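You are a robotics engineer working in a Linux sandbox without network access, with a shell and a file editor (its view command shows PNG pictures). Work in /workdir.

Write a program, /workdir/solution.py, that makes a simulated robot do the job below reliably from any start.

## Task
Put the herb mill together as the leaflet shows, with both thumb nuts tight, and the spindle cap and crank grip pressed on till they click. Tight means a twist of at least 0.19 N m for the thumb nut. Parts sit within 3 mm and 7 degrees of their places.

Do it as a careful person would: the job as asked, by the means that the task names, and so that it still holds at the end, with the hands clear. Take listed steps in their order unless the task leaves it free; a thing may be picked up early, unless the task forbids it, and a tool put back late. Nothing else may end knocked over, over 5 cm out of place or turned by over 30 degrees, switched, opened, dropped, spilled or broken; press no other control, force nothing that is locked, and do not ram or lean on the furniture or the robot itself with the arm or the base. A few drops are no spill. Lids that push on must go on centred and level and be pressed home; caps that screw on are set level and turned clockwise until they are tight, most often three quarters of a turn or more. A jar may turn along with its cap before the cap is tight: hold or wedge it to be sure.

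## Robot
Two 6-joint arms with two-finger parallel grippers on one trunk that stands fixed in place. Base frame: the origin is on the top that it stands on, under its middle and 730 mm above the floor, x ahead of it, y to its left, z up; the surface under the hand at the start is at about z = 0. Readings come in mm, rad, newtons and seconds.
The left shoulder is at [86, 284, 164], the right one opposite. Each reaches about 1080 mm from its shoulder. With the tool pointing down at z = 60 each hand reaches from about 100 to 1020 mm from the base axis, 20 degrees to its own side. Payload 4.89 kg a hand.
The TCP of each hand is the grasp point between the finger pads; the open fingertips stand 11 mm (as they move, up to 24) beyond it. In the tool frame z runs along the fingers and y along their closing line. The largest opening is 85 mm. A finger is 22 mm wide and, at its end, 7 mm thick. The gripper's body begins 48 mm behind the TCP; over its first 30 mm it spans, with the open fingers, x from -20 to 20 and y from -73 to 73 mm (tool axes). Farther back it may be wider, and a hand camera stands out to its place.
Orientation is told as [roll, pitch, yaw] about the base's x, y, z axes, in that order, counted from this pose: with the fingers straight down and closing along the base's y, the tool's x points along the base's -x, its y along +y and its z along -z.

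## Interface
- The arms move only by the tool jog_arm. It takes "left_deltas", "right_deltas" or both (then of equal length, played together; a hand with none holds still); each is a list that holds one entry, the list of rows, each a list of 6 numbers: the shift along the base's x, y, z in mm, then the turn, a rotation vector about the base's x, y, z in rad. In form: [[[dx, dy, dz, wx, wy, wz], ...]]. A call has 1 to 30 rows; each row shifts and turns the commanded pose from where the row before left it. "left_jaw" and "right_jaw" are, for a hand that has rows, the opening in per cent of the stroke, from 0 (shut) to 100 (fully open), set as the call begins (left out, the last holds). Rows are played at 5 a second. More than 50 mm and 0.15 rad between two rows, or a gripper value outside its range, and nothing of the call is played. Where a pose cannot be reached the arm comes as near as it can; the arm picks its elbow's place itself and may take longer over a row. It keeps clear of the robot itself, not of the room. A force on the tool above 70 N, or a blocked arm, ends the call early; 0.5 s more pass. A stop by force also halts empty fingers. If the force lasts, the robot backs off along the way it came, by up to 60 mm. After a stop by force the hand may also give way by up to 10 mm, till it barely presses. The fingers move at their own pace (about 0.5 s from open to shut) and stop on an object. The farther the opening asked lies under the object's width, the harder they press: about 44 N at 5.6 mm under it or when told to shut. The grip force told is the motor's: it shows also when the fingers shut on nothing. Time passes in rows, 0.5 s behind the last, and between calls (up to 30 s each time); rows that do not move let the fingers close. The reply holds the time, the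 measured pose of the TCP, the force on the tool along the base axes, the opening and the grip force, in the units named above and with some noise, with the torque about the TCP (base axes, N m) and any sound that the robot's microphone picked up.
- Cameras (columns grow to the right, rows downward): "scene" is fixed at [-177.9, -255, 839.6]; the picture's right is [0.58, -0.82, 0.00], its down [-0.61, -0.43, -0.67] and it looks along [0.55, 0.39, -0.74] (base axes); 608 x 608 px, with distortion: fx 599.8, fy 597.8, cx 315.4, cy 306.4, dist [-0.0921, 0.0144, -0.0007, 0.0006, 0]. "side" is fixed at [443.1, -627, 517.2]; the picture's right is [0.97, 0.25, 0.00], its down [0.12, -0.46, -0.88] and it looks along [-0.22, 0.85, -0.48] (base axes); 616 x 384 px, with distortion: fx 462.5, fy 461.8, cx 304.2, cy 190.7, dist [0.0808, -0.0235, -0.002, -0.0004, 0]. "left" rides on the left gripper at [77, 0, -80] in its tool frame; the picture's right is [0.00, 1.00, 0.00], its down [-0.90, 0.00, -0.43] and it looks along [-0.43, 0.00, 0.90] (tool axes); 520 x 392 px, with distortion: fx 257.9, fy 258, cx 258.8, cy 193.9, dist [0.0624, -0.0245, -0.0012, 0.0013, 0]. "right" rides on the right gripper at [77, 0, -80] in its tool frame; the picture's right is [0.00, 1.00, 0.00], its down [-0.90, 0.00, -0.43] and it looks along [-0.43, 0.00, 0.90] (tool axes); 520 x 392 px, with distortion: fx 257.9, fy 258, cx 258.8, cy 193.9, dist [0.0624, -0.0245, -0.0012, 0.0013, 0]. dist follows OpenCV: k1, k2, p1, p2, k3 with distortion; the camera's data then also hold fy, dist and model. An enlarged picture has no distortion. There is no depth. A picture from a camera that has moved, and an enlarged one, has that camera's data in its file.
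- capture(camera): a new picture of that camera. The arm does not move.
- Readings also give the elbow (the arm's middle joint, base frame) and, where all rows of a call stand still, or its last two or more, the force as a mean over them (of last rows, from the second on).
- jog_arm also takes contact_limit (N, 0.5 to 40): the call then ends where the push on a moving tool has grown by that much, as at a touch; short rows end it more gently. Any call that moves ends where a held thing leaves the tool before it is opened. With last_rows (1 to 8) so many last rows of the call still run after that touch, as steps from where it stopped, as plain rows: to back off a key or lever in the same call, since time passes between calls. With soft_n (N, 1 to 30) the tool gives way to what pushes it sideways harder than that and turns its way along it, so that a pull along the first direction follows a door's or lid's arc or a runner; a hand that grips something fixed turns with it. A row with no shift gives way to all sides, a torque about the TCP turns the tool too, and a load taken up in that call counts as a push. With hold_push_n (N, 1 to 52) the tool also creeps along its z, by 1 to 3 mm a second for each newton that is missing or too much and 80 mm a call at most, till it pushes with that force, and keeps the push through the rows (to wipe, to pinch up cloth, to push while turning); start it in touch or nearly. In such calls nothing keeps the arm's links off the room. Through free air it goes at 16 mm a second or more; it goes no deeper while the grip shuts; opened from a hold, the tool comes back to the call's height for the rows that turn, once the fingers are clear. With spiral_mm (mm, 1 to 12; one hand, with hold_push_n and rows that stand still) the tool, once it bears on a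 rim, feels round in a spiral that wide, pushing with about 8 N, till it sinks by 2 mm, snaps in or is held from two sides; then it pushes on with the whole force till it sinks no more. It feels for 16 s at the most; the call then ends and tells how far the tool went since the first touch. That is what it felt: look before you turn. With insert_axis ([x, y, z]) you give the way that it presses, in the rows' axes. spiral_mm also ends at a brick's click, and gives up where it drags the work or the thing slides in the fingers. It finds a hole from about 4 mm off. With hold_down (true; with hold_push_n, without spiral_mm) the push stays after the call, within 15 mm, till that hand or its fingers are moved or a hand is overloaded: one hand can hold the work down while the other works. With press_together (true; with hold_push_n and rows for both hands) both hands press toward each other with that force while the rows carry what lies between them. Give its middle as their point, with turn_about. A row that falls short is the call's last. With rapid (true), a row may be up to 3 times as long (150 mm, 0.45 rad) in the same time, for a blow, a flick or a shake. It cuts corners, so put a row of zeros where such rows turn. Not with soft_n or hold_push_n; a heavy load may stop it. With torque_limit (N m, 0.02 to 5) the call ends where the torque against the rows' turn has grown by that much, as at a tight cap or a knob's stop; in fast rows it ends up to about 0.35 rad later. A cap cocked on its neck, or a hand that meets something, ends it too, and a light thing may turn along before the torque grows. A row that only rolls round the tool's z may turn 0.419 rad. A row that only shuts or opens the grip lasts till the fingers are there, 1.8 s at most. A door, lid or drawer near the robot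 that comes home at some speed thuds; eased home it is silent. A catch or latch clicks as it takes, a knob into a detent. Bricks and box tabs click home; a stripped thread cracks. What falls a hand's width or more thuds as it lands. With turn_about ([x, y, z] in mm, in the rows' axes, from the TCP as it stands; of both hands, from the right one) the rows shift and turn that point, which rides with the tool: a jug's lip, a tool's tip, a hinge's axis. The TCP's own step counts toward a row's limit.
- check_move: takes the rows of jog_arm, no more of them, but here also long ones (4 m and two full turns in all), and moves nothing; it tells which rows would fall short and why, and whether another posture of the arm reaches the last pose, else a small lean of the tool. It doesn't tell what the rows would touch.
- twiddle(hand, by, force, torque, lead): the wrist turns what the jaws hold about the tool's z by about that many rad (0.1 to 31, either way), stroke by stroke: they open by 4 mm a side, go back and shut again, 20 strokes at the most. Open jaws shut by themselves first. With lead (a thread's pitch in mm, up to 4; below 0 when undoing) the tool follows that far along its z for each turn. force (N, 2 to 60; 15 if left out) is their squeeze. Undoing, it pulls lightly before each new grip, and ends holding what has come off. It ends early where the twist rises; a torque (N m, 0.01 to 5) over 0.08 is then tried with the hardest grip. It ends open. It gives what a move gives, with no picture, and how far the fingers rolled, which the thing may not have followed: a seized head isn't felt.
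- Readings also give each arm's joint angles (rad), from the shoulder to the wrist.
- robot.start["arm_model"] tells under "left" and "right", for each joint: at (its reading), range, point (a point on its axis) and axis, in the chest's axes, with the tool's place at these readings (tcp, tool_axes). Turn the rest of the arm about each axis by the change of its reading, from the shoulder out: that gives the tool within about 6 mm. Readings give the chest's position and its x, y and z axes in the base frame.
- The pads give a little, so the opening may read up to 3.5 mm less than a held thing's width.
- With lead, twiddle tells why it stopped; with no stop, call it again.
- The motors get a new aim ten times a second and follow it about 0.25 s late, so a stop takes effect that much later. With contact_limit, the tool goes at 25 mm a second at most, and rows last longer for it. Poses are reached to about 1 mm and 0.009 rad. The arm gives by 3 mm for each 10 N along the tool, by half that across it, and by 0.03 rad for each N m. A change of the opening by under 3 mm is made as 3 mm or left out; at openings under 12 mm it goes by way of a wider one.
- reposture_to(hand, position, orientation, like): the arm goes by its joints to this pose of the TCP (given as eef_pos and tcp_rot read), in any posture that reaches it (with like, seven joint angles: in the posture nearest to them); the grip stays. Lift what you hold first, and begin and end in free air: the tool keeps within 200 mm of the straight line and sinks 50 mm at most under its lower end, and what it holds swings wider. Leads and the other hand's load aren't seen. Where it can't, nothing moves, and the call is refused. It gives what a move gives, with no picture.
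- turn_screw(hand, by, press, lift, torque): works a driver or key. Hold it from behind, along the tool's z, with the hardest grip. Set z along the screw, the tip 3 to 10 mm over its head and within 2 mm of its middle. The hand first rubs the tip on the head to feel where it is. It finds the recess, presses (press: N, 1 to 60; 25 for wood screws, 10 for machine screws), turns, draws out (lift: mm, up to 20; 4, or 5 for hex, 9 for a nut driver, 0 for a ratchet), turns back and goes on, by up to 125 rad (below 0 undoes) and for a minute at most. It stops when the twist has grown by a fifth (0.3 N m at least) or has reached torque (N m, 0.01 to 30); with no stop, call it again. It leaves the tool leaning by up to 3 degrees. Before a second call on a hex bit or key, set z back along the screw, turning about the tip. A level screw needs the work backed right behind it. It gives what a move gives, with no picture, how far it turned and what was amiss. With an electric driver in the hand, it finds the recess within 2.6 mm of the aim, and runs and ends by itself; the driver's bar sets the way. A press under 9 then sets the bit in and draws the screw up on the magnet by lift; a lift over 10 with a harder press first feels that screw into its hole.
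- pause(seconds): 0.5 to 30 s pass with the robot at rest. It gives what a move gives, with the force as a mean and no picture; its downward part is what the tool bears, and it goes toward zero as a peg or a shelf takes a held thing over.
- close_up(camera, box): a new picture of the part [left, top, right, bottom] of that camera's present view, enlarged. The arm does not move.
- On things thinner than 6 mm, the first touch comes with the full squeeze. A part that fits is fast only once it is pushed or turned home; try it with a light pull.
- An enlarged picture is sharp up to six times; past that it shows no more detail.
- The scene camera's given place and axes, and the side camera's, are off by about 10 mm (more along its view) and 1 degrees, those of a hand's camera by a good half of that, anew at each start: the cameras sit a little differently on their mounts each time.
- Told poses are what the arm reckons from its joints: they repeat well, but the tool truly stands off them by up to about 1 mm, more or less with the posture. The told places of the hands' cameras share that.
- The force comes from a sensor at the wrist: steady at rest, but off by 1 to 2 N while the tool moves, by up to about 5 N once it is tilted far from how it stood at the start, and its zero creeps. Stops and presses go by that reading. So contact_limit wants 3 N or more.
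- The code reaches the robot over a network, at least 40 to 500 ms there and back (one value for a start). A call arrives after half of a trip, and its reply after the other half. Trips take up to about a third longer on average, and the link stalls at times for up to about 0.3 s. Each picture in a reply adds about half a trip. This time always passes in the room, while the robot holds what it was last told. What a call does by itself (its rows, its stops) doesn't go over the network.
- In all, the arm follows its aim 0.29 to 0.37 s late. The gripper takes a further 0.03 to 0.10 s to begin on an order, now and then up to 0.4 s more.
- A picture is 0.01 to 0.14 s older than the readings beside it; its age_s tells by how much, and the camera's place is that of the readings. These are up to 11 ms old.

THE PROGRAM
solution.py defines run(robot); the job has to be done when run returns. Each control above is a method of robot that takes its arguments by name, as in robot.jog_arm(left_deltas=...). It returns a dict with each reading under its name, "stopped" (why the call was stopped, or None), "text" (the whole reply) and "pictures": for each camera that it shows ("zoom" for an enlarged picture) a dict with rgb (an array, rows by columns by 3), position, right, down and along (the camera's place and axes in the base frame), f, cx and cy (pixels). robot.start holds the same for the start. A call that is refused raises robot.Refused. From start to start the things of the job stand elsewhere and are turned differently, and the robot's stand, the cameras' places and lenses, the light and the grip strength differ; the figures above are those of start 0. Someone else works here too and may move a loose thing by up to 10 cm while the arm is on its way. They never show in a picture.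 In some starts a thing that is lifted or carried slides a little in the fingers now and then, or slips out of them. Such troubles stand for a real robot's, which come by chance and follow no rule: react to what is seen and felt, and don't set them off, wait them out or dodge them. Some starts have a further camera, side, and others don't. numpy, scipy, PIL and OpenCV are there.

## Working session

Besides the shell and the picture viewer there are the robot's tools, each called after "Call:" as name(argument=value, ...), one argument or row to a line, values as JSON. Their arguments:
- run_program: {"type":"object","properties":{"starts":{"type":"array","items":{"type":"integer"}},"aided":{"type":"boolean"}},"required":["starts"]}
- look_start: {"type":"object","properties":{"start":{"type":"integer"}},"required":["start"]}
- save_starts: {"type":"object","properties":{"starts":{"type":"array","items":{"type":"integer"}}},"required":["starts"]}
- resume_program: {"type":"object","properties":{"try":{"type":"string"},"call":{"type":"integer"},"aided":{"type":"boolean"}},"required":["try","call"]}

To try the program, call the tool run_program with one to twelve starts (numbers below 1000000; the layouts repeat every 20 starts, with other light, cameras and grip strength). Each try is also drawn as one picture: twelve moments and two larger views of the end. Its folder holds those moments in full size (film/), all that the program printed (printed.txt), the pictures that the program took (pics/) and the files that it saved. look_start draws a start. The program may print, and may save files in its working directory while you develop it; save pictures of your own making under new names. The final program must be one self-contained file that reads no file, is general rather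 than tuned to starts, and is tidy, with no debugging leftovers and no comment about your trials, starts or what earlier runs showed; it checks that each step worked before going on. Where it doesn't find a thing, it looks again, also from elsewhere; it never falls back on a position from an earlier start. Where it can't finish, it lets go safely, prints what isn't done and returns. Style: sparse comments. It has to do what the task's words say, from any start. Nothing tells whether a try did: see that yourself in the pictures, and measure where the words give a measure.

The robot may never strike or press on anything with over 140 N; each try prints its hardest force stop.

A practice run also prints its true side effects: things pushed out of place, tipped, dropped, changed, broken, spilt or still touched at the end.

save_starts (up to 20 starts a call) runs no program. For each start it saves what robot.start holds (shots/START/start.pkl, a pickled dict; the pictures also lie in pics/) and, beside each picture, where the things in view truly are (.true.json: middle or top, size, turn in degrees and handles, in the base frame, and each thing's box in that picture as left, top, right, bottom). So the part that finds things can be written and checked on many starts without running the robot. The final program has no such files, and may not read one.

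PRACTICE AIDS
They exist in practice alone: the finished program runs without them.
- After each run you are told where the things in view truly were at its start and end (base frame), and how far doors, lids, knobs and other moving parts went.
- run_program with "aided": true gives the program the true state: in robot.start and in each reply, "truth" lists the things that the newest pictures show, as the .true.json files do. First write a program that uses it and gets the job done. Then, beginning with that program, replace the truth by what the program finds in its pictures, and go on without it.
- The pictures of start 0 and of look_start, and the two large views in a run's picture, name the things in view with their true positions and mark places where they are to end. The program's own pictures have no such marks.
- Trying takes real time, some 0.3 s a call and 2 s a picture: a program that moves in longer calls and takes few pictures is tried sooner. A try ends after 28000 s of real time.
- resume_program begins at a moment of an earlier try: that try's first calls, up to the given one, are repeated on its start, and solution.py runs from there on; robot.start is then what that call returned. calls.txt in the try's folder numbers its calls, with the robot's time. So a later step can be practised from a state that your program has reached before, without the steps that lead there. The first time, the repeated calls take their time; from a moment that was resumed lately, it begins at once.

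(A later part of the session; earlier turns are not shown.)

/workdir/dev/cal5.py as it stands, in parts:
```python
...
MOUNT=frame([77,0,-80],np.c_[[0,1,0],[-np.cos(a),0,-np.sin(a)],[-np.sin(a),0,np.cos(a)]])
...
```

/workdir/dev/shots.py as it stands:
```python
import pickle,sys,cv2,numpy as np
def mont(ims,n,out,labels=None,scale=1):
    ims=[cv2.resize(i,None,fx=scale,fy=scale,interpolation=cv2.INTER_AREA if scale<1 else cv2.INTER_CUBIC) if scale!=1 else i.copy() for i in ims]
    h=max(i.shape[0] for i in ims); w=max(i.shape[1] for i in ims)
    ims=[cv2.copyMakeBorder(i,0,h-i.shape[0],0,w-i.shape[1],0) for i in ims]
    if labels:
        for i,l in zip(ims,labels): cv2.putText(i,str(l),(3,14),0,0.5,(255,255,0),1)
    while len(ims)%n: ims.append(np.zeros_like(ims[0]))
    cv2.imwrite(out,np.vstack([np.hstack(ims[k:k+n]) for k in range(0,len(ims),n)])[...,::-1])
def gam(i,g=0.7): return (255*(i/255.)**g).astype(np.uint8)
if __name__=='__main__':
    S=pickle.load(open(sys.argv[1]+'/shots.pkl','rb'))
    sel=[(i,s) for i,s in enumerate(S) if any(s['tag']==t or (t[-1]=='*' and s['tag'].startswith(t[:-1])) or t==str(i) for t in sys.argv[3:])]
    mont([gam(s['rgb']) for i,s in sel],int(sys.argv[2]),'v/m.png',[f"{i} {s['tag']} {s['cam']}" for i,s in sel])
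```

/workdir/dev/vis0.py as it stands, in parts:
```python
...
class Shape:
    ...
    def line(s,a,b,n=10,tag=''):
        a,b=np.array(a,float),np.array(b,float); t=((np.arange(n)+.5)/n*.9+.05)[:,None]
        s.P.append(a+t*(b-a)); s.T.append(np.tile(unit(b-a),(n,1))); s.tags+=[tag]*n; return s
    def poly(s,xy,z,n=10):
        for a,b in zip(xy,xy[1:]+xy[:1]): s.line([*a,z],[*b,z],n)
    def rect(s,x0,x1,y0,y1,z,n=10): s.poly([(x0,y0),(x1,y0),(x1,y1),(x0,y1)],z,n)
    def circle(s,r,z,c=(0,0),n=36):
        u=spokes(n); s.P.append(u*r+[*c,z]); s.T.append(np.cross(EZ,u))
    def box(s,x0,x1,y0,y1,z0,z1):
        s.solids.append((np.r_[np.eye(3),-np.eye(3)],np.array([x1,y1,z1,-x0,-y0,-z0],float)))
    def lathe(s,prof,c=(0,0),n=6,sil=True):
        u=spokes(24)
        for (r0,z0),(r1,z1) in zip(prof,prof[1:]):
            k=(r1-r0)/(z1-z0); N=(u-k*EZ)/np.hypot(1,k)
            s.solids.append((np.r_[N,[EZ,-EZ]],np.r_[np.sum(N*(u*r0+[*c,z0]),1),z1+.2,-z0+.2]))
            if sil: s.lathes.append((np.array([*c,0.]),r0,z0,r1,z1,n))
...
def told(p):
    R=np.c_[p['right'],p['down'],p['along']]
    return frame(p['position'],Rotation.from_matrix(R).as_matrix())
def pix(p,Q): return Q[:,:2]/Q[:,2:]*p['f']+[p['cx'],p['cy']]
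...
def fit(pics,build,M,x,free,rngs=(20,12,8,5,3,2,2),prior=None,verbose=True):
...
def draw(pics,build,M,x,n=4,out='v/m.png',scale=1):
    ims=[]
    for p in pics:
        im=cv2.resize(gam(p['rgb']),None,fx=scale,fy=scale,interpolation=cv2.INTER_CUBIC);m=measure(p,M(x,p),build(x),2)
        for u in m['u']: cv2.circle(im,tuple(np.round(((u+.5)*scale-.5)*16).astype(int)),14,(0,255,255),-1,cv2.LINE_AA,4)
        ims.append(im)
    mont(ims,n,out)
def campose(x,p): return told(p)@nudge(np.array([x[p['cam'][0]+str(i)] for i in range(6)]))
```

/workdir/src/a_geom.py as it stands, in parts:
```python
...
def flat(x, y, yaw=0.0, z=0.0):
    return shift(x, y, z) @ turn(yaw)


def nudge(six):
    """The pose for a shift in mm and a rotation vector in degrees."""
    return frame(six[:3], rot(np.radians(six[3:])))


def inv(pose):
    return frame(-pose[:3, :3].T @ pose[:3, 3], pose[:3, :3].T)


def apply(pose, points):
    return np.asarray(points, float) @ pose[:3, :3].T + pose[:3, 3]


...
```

View /workdir/v/m.png

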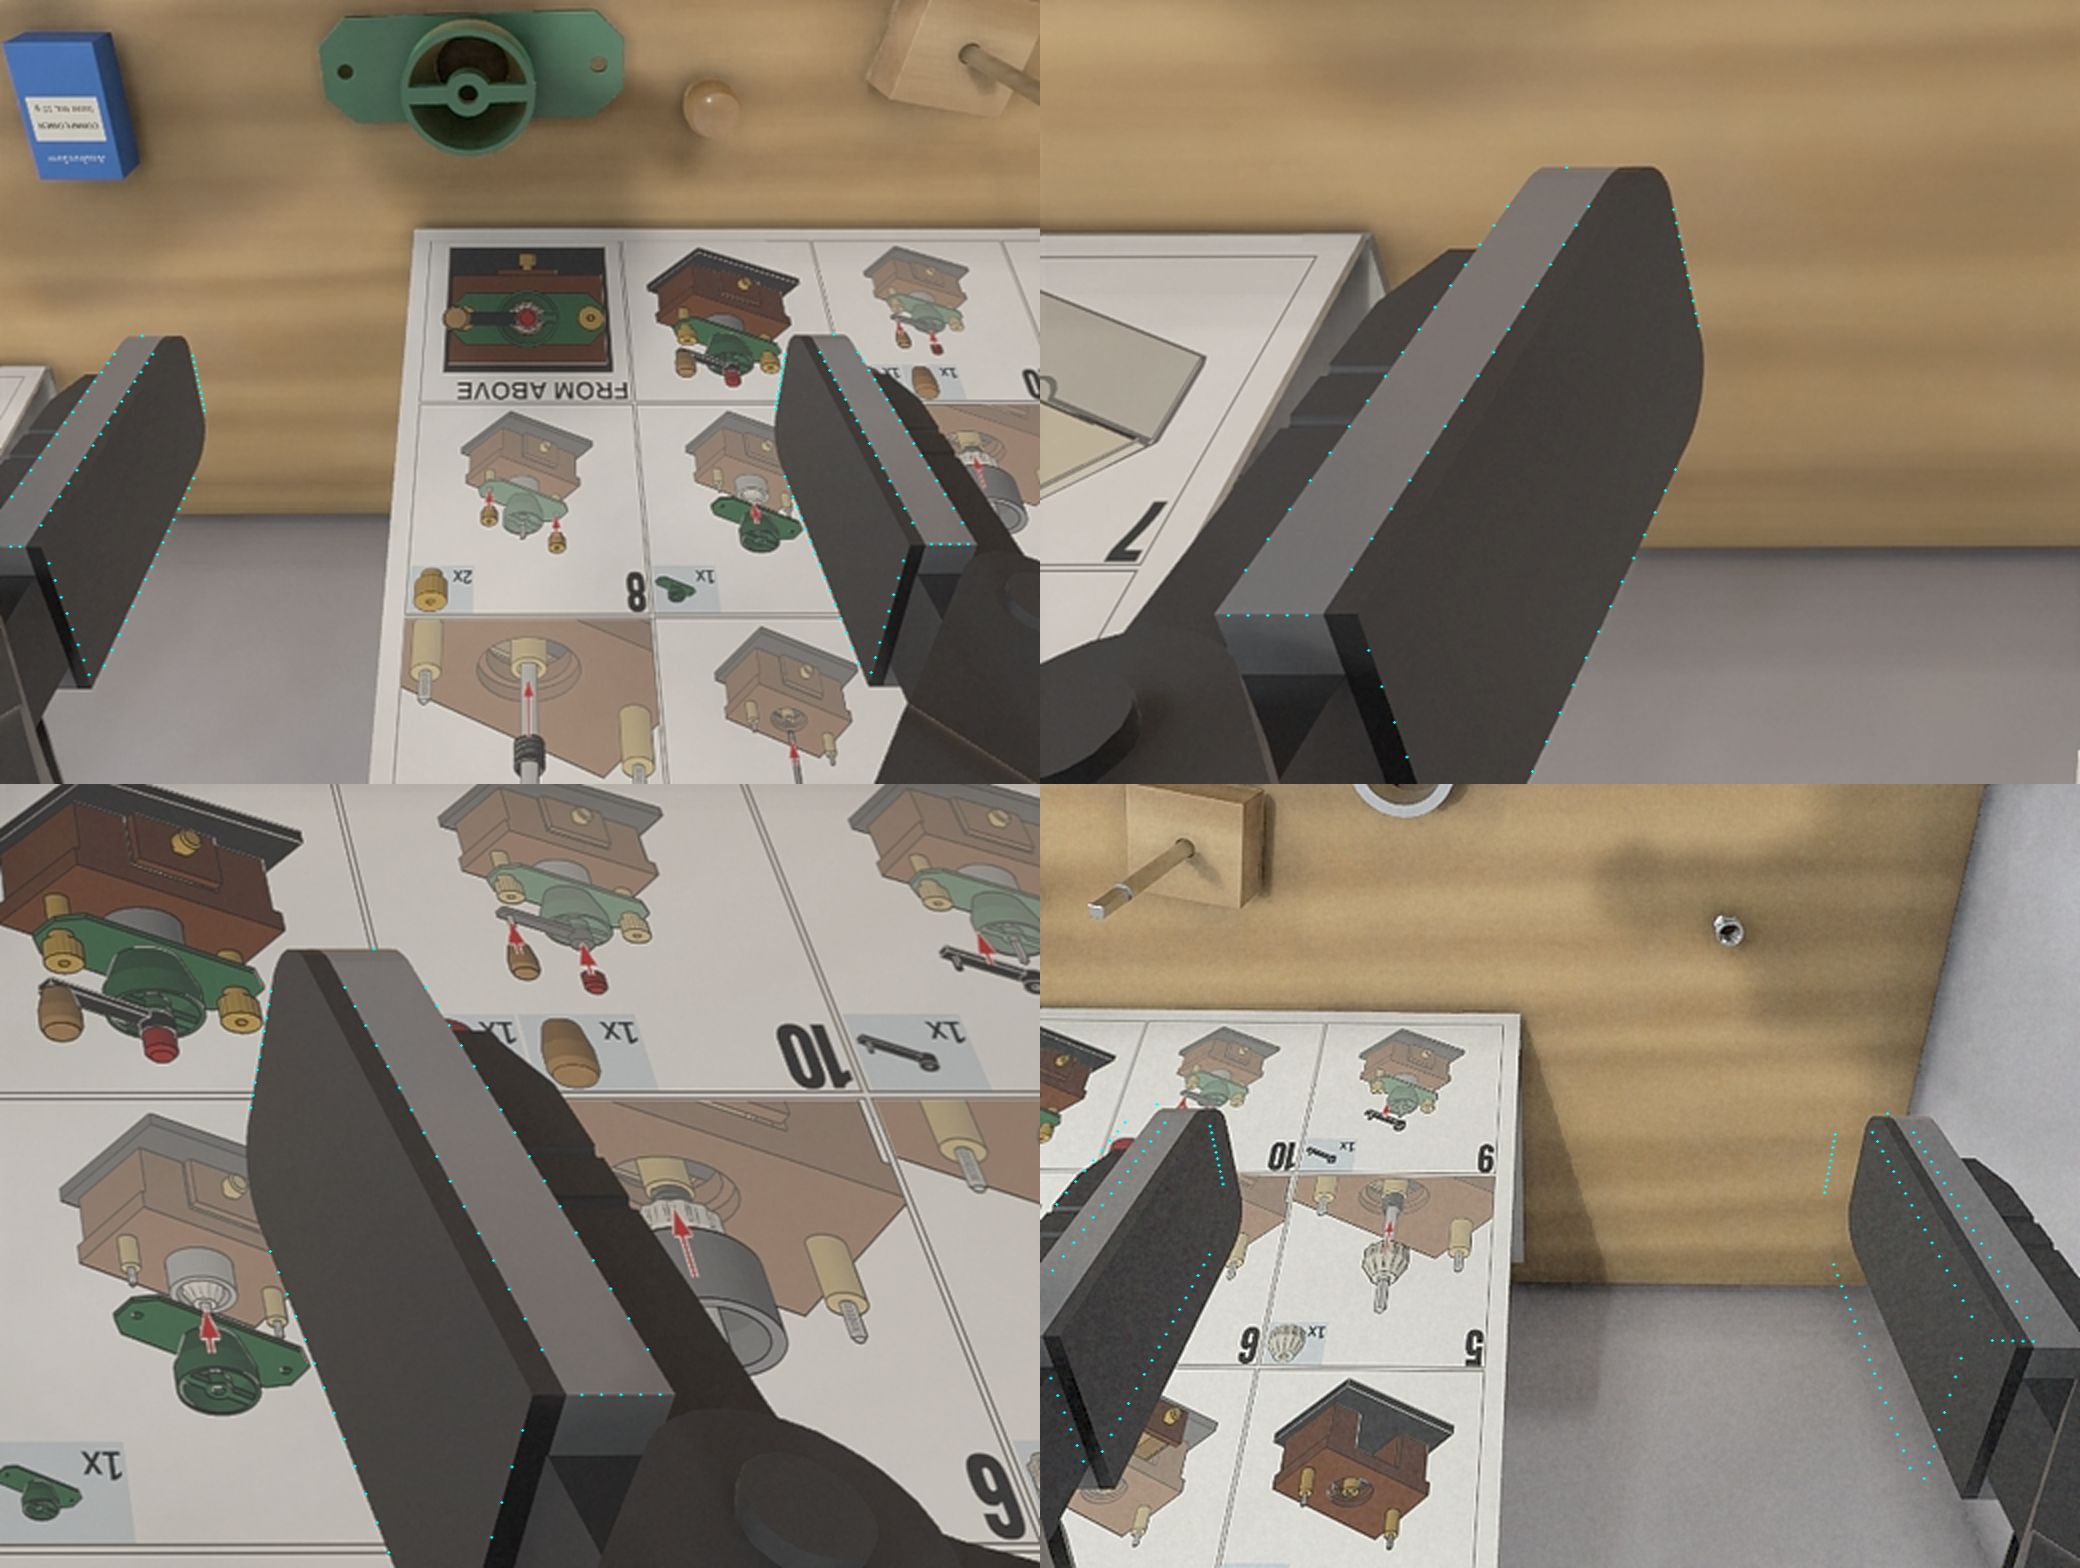

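```bash
cd /workdir; cat > dev/cal6.py <<'E'
from cal5 import *
import cal2
Mf=lambda x,p: inv(MOUNT@nudge(np.array([x[p['cam'][0]+str(i)] for i in range(6)])))
x=dict(cam,w=42.6,tip=10.9,L=37.6,hx=11,r=4.8,x0=0,y0=0,s1=1.57,s2=6.62)
x.update(l0=2.5,l1=2,l2=3,l3=0,l4=0,l5=0)
L=['l%d'%i for i in range(6)];R=['r%d'%i for i in range(6)]
x=fit([S[55]],pads,Mf,x,L[:3],(12,8,6,4))
x=fit([S[55]],pads,Mf,x,L,(4,3,2,2))
x=fit([S[1],S[10],S[11]],pads,Mf,x,R,(4,3,2,2))
cam={k:x[k] for k in L+R};pickle.dump(cam,open('dev/cam4.pkl','wb'))
h=dict(x0,**cam)
for p in S:
    if p['tag']=='housing':
        y=fit([p],cal2.housing,cal2.M,h,['X','Y','yaw','Z'],(6,4,3,2),verbose=False)
        print(p['cam'],np.degrees(p['read'][p['cam']+'_tcp_rot']).round(),np.array([y[k]-h[k] for k in('X','Y','yaw','Z')]))
E
python3 dev/cal6.py
cat > dev/cal7.py <<'E'
from vis0 import *
S=pickle.load(open('runs/004_start2/shots.pkl','rb'));cam=pickle.load(open('dev/cam4.pkl','rb'))
M=lambda x,p: inv(campose(x,p))@flat(x['X'],x['Y'],x['yaw'],0)
def hopper(x):
    s=Shape();a,b,c,d=x['a'],x['b'],x['c'],x['d'];H=x['H']
    o=[(a,-d),(a,d),(c,b),(-c,b),(-a,d),(-a,-d),(-c,-b),(c,-b)];s.poly(o,x['t'],8);s.poly(o,0,8);s.box(-c,c,-b,b,0,x['t']);s.box(-a,a,-d,d,0,x['t'])
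    for g in(-1,1):
        s.circle(x['hr'],x['t'],(g*x['sx'],0),16)
        for k in(-1,1): s.line([g*10,k*x['bw'],H],[g*26,k*x['bw'],H],6)
    for k in('R','Ri','bo','bi'): s.circle(x[k],H)
    s.lathe([(x['r0'],x['t']),(x['R'],x['z1']),(x['R'],H)]);s.circle(x['r0'],x['t']);s.circle(x['R'],x['z1'])
    return s
def nut(x):
    s=Shape();s.circle(x['R'],x['H']);s.circle(x['ri'],x['H']);s.circle(x['R'],x['z1']);s.circle(x['r0'],0);s.lathe([(x['R'],x['z1']),(x['R'],x['H'])]);s.lathe([(x['r0'],0),(x['r0'],x['z1'])]);return s
def cone(x):
    s=Shape();s.circle(x['rt'],x['H'],n=70);s.circle(x['ri'],x['H'],n=70);s.circle(x['R'],0,n=70);s.lathe([(x['R'],0),(x['R'],x['z1']),(x['rt'],x['H'])]);return s
def grip(x):
    s=Shape();pr=[(x['r0'],0),(x['r1'],x['z1']),(x['r2'],x['z2']),(x['r3'],x['H'])]
    for r,z in pr: s.circle(r,z)
    s.lathe(pr);return s
def crank(x):
    s=Shape();s.circle(x['R'],x['H']);s.circle(x['R'],0);s.lathe([(x['R'],0),(x['R'],x['H'])]);q=x['q'];s.rect(-q,q,-q,q,x['H'],4)
    s.rect(x['x0'],x['x1'],-x['b'],x['b'],x['t']);s.rect(x['x0'],x['x1'],-x['b'],x['b'],0);s.box(x['x0'],x['x1'],-x['b'],x['b'],0,x['t'])
    s.circle(x['pt'],x['ph'],(x['px'],0),12);s.lathe([(x['pr'],x['t']),(x['pr'],x['ph']-1)],(x['px'],0));return s
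def ring(x):
    s=Shape();s.circle(x['R'],x['H']);s.circle(x['ri'],x['H']);s.circle(x['R'],0);s.lathe([(x['R'],0),(x['R'],x['H'])]);return s
def drawer(x):
    s=Shape();a=x['a'];s.rect(-a,a,x['y0'],x['y1'],x['h']);s.rect(-x['ai'],x['ai'],x['yi0'],x['yi1'],x['h']);s.rect(-a,a,x['y0'],x['y1'],0);s.box(-a,a,0,x['y1'],0,x['h'])
    f=x['f'];s.rect(-f,f,x['yf'],0,x['H']);s.rect(-f,f,x['yf'],0,0);s.box(-f,f,x['yf'],0,0,x['H'])
    for g in(-1,1): s.line([g*x['kr'],x['k0'],x['kz']],[g*x['kr'],x['k1'],x['kz']],5)
    return s
def stand(x):
    s=Shape();a=x['a'];s.rect(-a,a,-a,a,x['h']);s.rect(-a,a,-a,a,0);s.box(-a,a,-a,a,0,x['h']);s.circle(x['hr'],x['h'],n=16)
    s.lathe([(x['r'],x['h']),(x['r'],x['zs'])]);s.circle(x['r'],x['zs'],n=24);q=x['q'];s.rect(-q,q,-q,q,x['H'],5);s.box(-q,q,-q,q,x['zs'],x['H'])
    return s
def spring(x):
    s=Shape();s.circle(x['R'],x['H']);s.circle(x['ri'],x['H']);s.circle(x['R'],1);s.lathe([(x['R'],1),(x['R'],x['H'])]);return s
def cs(a): return np.array([np.cos(np.radians(a)),np.sin(np.radians(a))])
c=np.array([154,-112])-34*cs(85)*(1);d=np.array([311,356])+(-53+26)*cs(-116+90)
J=dict(hopper=(hopper,['hopper'],dict(X=443,Y=-77,yaw=92,a=74,b=27,c=60,d=13,H=42,t=4,hr=4,sx=62,bw=4,R=30,Ri=27,bo=10,bi=4.5,r0=21,z1=30)),
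nut=(nut,['thumb nut2'],dict(X=378,Y=-96,yaw=0,R=12,H=22,ri=3.3,z1=6,r0=9)),
cone=(cone,['cone burr'],dict(X=294,Y=-55,yaw=0,R=15.4,H=20,ri=4.3,z1=5,rt=8.5)),
grip=(grip,['crank grip'],dict(X=458,Y=38,yaw=0,r0=9,r1=12,z1=10,r2=13,z2=24,r3=11,H=31)),
crank=(crank,['crank'],dict(X=c[0],Y=c[1],yaw=85,R=11,H=12,q=3.5,x0=10,x1=79,b=7,t=5,pt=2.2,ph=19,px=72,pr=3)),
ring=(ring,['ring burr'],dict(X=386,Y=257,yaw=0,R=25,H=30,ri=19.5)),
drawer=(drawer,['catch drawer'],dict(X=d[0],Y=d[1],yaw=-116,a=27,y0=0.5,y1=80,h=34,ai=23,yi0=5,yi1=75,f=30,yf=-8,H=38,kr=8,k0=-25,k1=-13,kz=19)),
stand=(stand,['spindle','spindletop'],dict(X=428,Y=149,yaw=-101,a=27.5,h=30,hr=4.6,r=4,zs=91,q=2.7,H=113)),
spring=(spring,['burr spring'],dict(X=479,Y=423,yaw=0,R=7.5,H=11,ri=5.3)))
if __name__=='__main__':
  ims=[]
  for k in (sys.argv[1:] or J):
    b,tags,x=J[k];free=list(x);x=dict(x,**cam);pics=[p for p in S if p['tag'] in tags]
    x=fit(pics,b,M,x,free[:3],(12,8,6),verbose=False);print(k,end=' ')
    x=fit(pics,b,M,x,free,(10,8,6,4,3,3))
    draw(pics[1:3] if k!='stand' else pics[4:6],b,M,x,2);ims.append(cv2.imread('v/m.png')[...,::-1])
  mont(ims,2,'v/m.png')
E
python3 dev/cal7.py
```

```text
med px 0.28 n 135 {'l0': 2.13, 'l1': 2.5, 'l2': 5.19}
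med px 0.07 n 139 {'l0': 1.31, 'l1': 2.9, 'l2': 4.68, 'l3': 0.15, 'l4': 0.06, 'l5': -0.68}
med px 0.3 n 275 {'r0': 4.06, 'r1': 0.7, 'r2': -3.04, 'r3': 0.23, 'r4': 0.11, 'r5': 0.09}
right [ 0.  0. -0.] [-0.24 -0.05  0.09 -0.41]
right [ 0. 25.  0.] [ 0.02 -0.17  0.05  0.7 ]
right [-0.  0. 60.] [ 0.24 -0.27  0.06 -0.29]
right [  0.   0. 117.] [ 0.12  0.09  0.01 -0.42]
right [ -0. -25. 117.] [ 0.16  0.46 -0.24 -0.26]
right [ -0.  25. 117.] [-0.17 -0.3   0.06  0.02]
right [  0.  -0. 170.] [ 0.34 -0.06  0.02  0.23]
right [-0. 25. 90.] [-0.09 -0.23  0.08  0.04]
right [ -0.   0. -60.] [ 0.06  0.16  0.16 -0.83]
right [  -0.   -0. -119.] [-0.03  0.26  0.07  0.27]
right [ 0. 10. -1.] [-0.39  0.05  0.05  0.09]
left [ 0. 25.  0.] [ 0.05 -0.97  0.07 -0.05]
left [ -2.   4. -52.] [-0.09 -0.97  0.08 -1.32]
left [   0.   -0. -120.] [ 0.51 -1.25  0.18 -0.49]
left [  -0.    0. -160.] [ 0.01 -1.46  0.13 -0.2 ]
left [  0. -20. -63.] [ 0.51 -1.37  0.3  -1.1 ]
hopper med px 0.28 n 1088 {'X': 442.45, 'Y': -76.81, 'yaw': 91.58, 'a': 74.22, 'b': 26.93, 'c': 60.36, 'd': 13.1, 'H': 42.13, 't': 3.44, 'hr': 4.1, 'sx': 62.4, 'bw': 4.01, 'R': 30.01, 'Ri': 26.94, 'bo': 10.09, 'bi': 4.67, 'r0': 4.17, 'z1': 25.43}
nut med px 0.46 n 385 {'X': 377.2, 'Y': -95.65, 'yaw': -11.95, 'R': 12.46, 'H': 21.86, 'ri': 3.5, 'z1': 7.84, 'r0': 4.03}
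cone med px 0.91 n 724 {'X': 293.4, 'Y': -54.47, 'yaw': 1.35, 'R': 15.75, 'H': 19.91, 'ri': 4.24, 'z1': 8.55, 'rt': 8.72}
grip med px 0.6 n 155 {'X': 457.36, 'Y': 38.69, 'yaw': -0.0, 'r0': 3.35, 'r1': 1.99, 'z1': 12.32, 'r2': -2.01, 'z2': 19.81, 'r3': 0.28, 'H': 42.01}
crank med px 0.54 n 606 {'X': 150.53, 'Y': -145.51, 'yaw': 85.07, 'R': 10.69, 'H': 11.84, 'q': 3.31, 'x0': 9.69, 'x1': 79.13, 'b': 6.77, 't': 4.74, 'pt': 2.02, 'ph': 19.16, 'px': 70.4, 'pr': 3.02}
ring med px 0.68 n 447 {'X': 386.26, 'Y': 256.49, 'yaw': 8.24, 'R': 24.93, 'H': 30.48, 'ri': 19.4}
drawer med px 0.53 n 700 {'X': 287.35, 'Y': 366.69, 'yaw': -115.78, 'a': 27.76, 'y0': 0.76, 'y1': 79.09, 'h': 31.02, 'ai': 24.26, 'yi0': 3.86, 'yi1': 75.74, 'f': 29.77, 'yf': -7.27, 'H': 38.04, 'kr': 7.97, 'k0': -24.92, 'k1': -13.31, 'kz': 18.76}
stand med px 0.61 n 937 {'X': 427.83, 'Y': 148.29, 'yaw': -100.45, 'a': 27.27, 'h': 30.27, 'hr': 5.08, 'r': 4.02, 'zs': 92.44, 'q': 2.36, 'H': 113.37}
spring med px 0.84 n 422 {'X': 478.37, 'Y': 423.27, 'yaw': 13.66, 'R': 6.94, 'H': 8.94, 'ri': 5.64}
```

View /workdir/v/m.png

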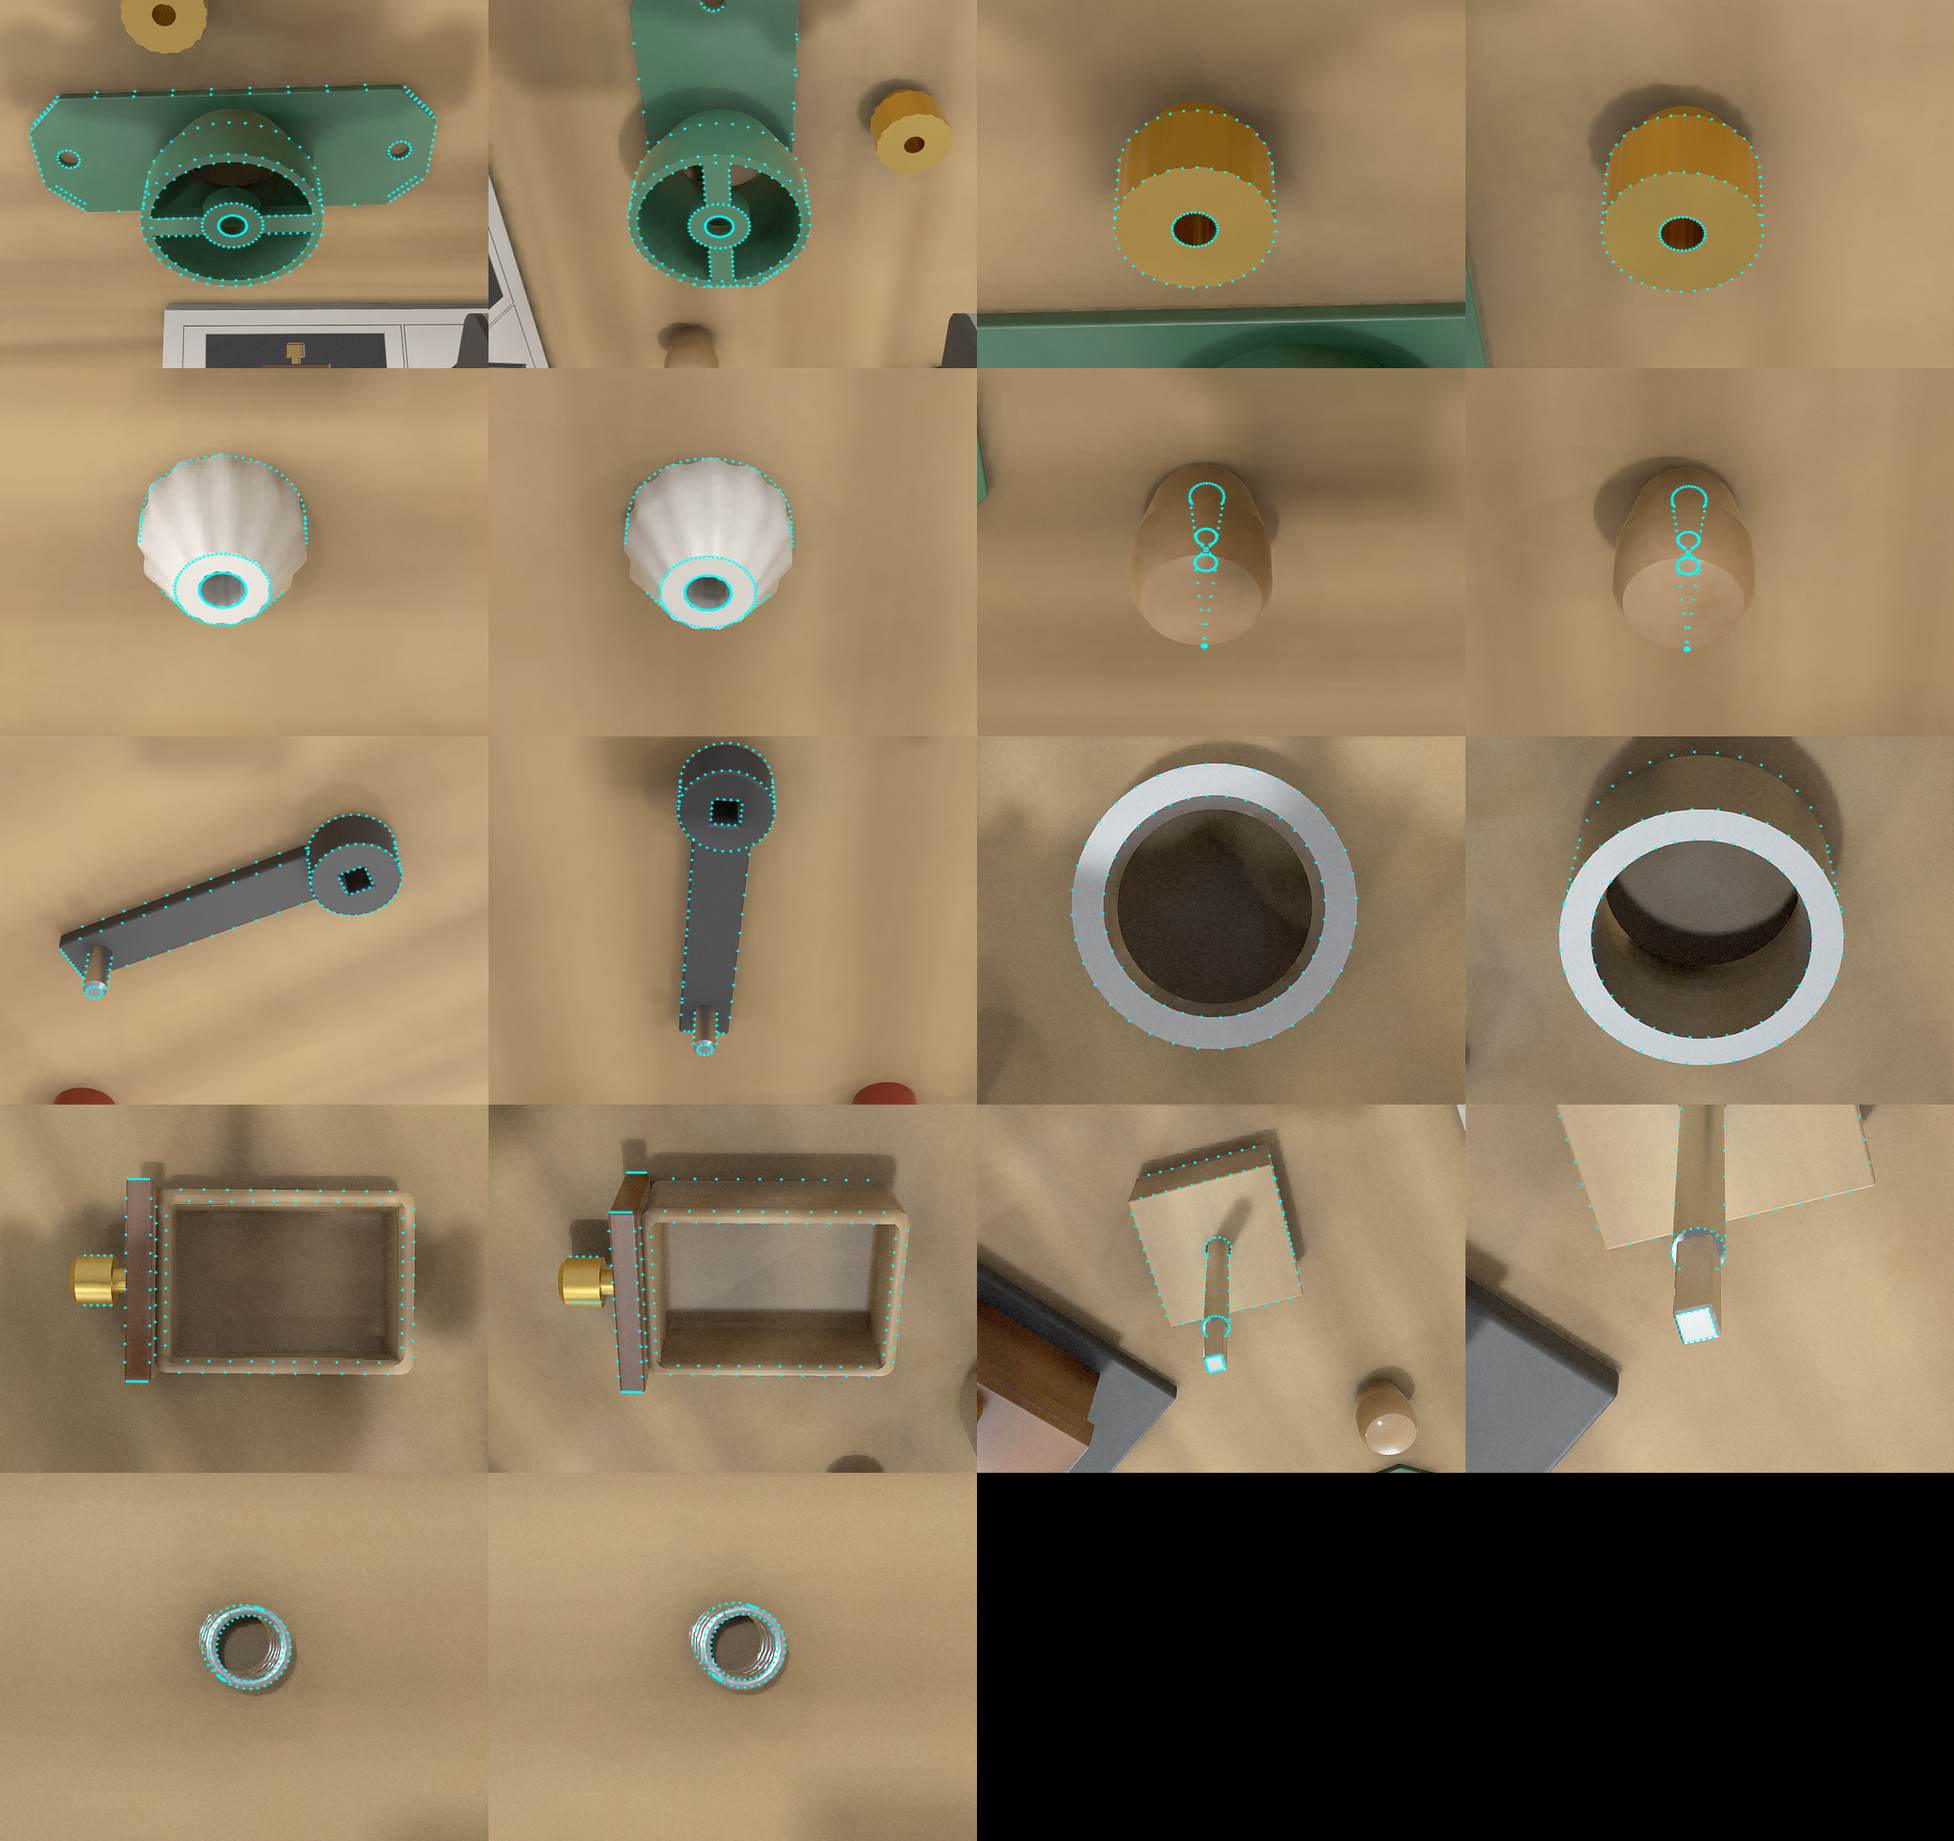

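```bash
cd /workdir
cat > dev/room.py <<'E'
from vis0 import *
import json
def und(p):
    K=np.array([[p['f'],0,p['cx']],[0,p.get('fy',p['f']),p['cy']],[0,0,1]])
    K2=K.copy();K2[1,1]=p['f']
    return cv2.undistort(p['rgb'],K,np.array(p['dist']),None,K2) if 'dist' in p else p['rgb']
def ortho(p,z=0,res=3,x0=-150,x1=850,y0=-500,y1=800):
    X,Y=np.meshgrid(np.arange(x1,x0,-res),np.arange(y1,y0,-res),indexing='ij')
    Q=apply(inv(told(p)),np.stack([X,Y,X*0+z],-1).reshape(-1,3));u=pix(p,Q);u[Q[:,2]<0]=-9
    u=u.reshape(*X.shape,2).astype(np.float32)
    im=cv2.remap(und(p),u[...,0],u[...,1],cv2.INTER_LINEAR)
    for x in (0,700,750): cv2.line(im,(0,(x1-x)//res),(999,(x1-x)//res),(0,255,255),1)
    for y in (0,550,600,650,700): cv2.line(im,((y1-y)//res,0),((y1-y)//res,999),(0,255,255),1)
    return im
if __name__=='__main__':
    ims=[];lab=[]
    for s in range(20):
        d=pickle.load(open(f'shots/{s}/start.pkl','rb'))
        a=ortho(d['pictures']['scene']);b=ortho(d['pictures']['left']);m=b.sum(2)>0;m[:,200:]=False;m[150:]=False
        a[m]=b[m];ims.append(gam(a)[:,:300]);lab.append(s)
        print(s,d['arm_model']['left']['point'][0],d['arm_model']['right']['point'][0],end=' ')
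    mont(ims,7,'v/m.png',lab)
E
python3 dev/room.py
```

```text
0 [60.0, 420.0, 0.0] [60.0, -420.0, 0.0] 1 [60.0, 420.0, 0.0] [60.0, -420.0, 0.0] 2 [60.0, 420.0, 0.0] [60.0, -420.0, 0.0] 3 [60.0, 420.0, 0.0] [60.0, -420.0, 0.0] 4 [60.0, 420.0, 0.0] [60.0, -420.0, 0.0] 5 [60.0, 420.0, 0.0] [60.0, -420.0, 0.0] 6 [60.0, 420.0, 0.0] [60.0, -420.0, 0.0] 7 [60.0, 420.0, 0.0] [60.0, -420.0, 0.0] 8 [60.0, 420.0, 0.0] [60.0, -420.0, 0.0] 9 [60.0, 420.0, 0.0] [60.0, -420.0, 0.0] 10 [60.0, 420.0, 0.0] [60.0, -420.0, 0.0] 11 [60.0, 420.0, 0.0] [60.0, -420.0, 0.0] 12 [60.0, 420.0, 0.0] [60.0, -420.0, 0.0] 13 [60.0, 420.0, 0.0] [60.0, -420.0, 0.0] 14 [60.0, 420.0, 0.0] [60.0, -420.0, 0.0] 15 [60.0, 420.0, 0.0] [60.0, -420.0, 0.0] 16 [60.0, 420.0, 0.0] [60.0, -420.0, 0.0] 17 [60.0, 420.0, 0.0] [60.0, -420.0, 0.0] 18 [60.0, 420.0, 0.0] [60.0, -420.0, 0.0] 19 [60.0, 420.0, 0.0] [60.0, -420.0, 0.0] 
```

View /workdir/v/m.png

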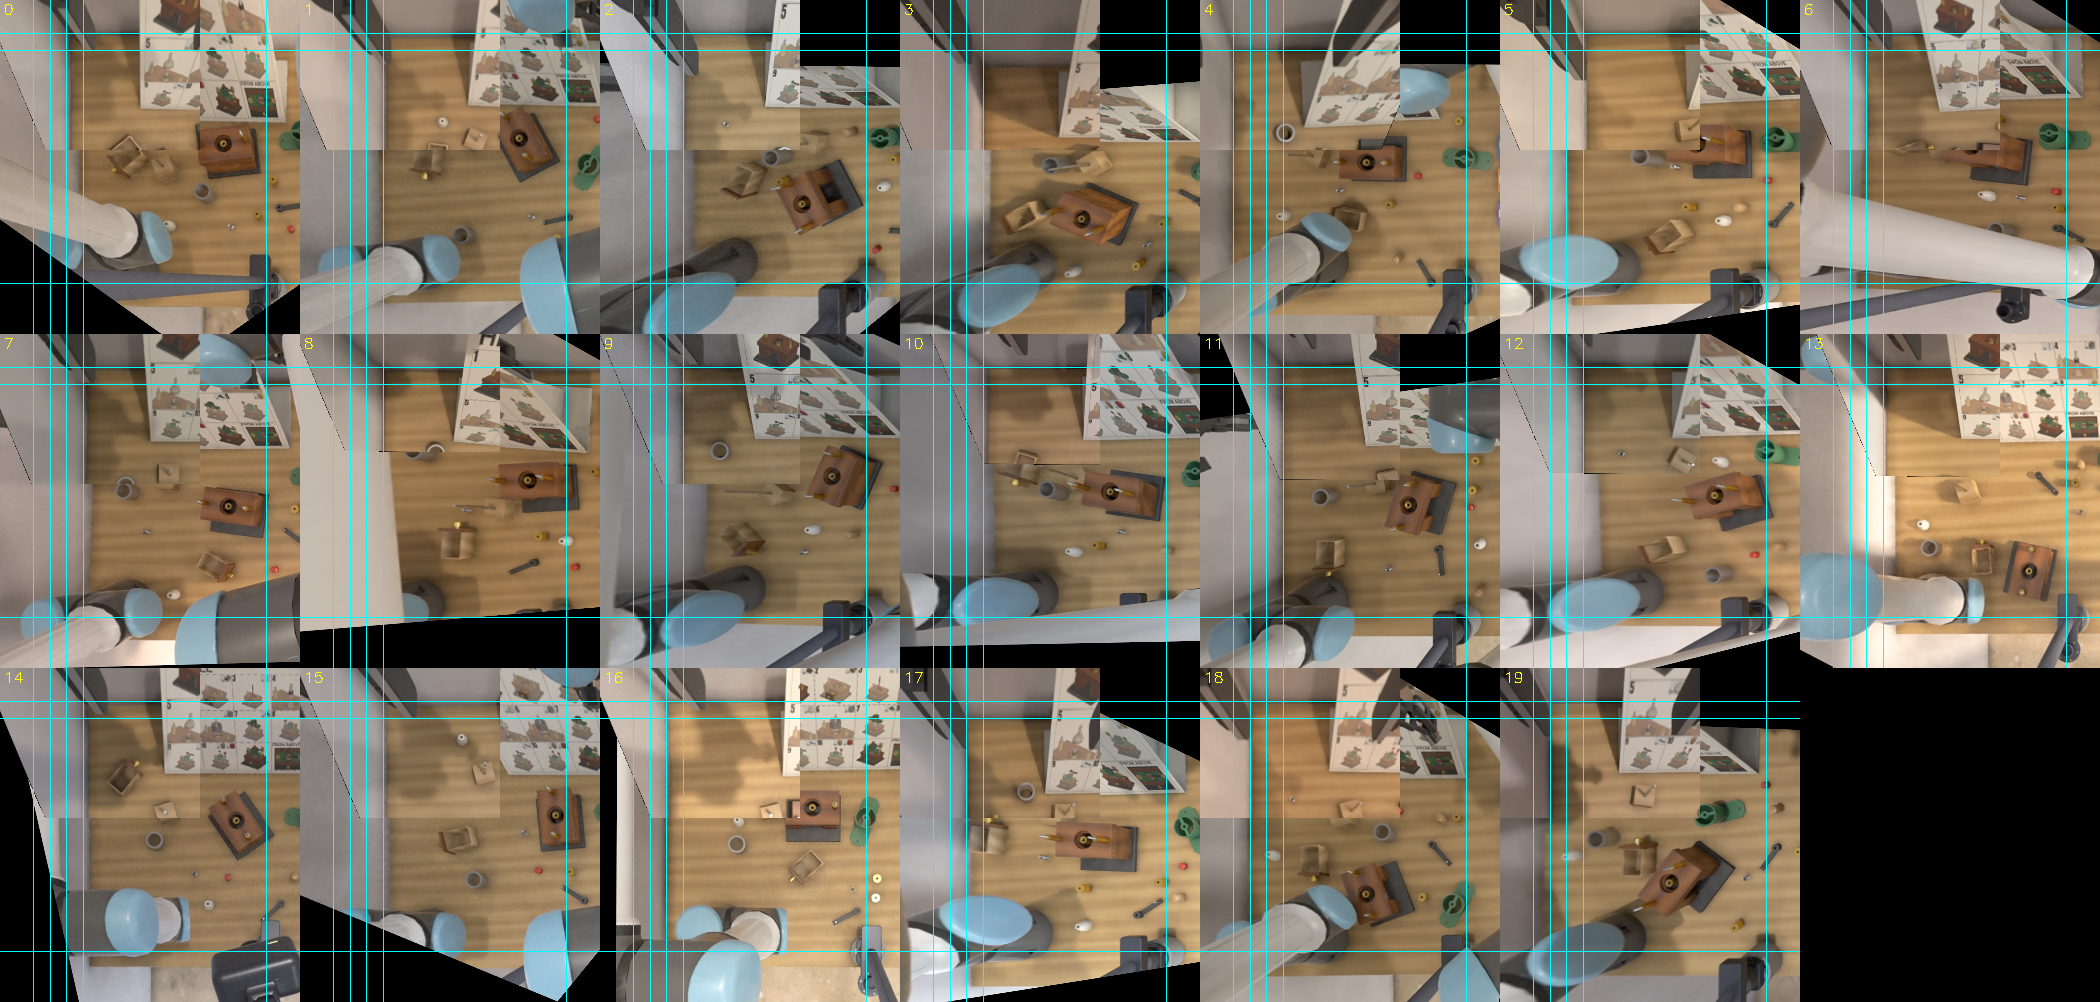

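```bash
cd /workdir; cat > dev/leaf.py <<'E'
from room import *
S=pickle.load(open('runs/004_start2/shots.pkl','rb'));cam=pickle.load(open('dev/cam4.pkl','rb'))
def leaf(x):
    s=Shape();a=x['a'];t=np.radians(x['t']);u=np.array([np.cos(t),0,np.sin(t)]);o=np.array([0,0,x['z']])
    s.line(o+[0,-a,0],o+[0,a,0],40)
    for g in(-1,1): s.line(o+[0,g*a,0],o+[0,g*a,0]+u*200,30)
    return s
M=lambda x,p: inv(campose(x,p))@flat(x['X'],x['Y'],x['yaw'],0)
x=dict(cam,X=532,Y=100,yaw=0,a=210,t=55,z=2)
pics=[S[1],S[55],S[11]]
x=fit(pics,leaf,M,x,['X','Y','yaw','t'],(12,8,6,4,3))
draw(pics[:2],leaf,M,x,2,out='v/a.png')
# centre mount
ims=[]
for s in (2,3,5,13,14,4):
    d=pickle.load(open(f'shots/{s}/start.pkl','rb'));p=d['pictures']['scene'];im=gam(und(p));k=3
    c=pix(p,apply(inv(told(p)),[[0,0,90.]]))[0];x0,y0=np.clip(c-90,0,608-180).astype(int)
    im=cv2.resize(im[y0:y0+180,x0:x0+180],None,fx=k,fy=k,interpolation=cv2.INTER_CUBIC)
    sh=Shape();sh.circle(42,0);sh.circle(42,45);sh.rect(-75,70,-26,26,115);sh.rect(-75,70,-26,26,95);sh.line([0,0,115],[-100,0,400],30)
    for u in (pix(p,apply(inv(told(p)),np.concatenate(sh.P)))-[x0,y0])*k: cv2.circle(im,tuple(u.astype(int)),1,(0,255,255),-1)
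    ims.append(im)
mont(ims+[cv2.imread('v/a.png')[:,:520,::-1],cv2.imread('v/a.png')[:,520:,::-1]],4,'v/m.png')
E
python3 dev/leaf.py
```

```text
med px 0.19 n 124 {'X': 532.64, 'Y': 99.35, 'yaw': -0.09, 't': 59.11}
```

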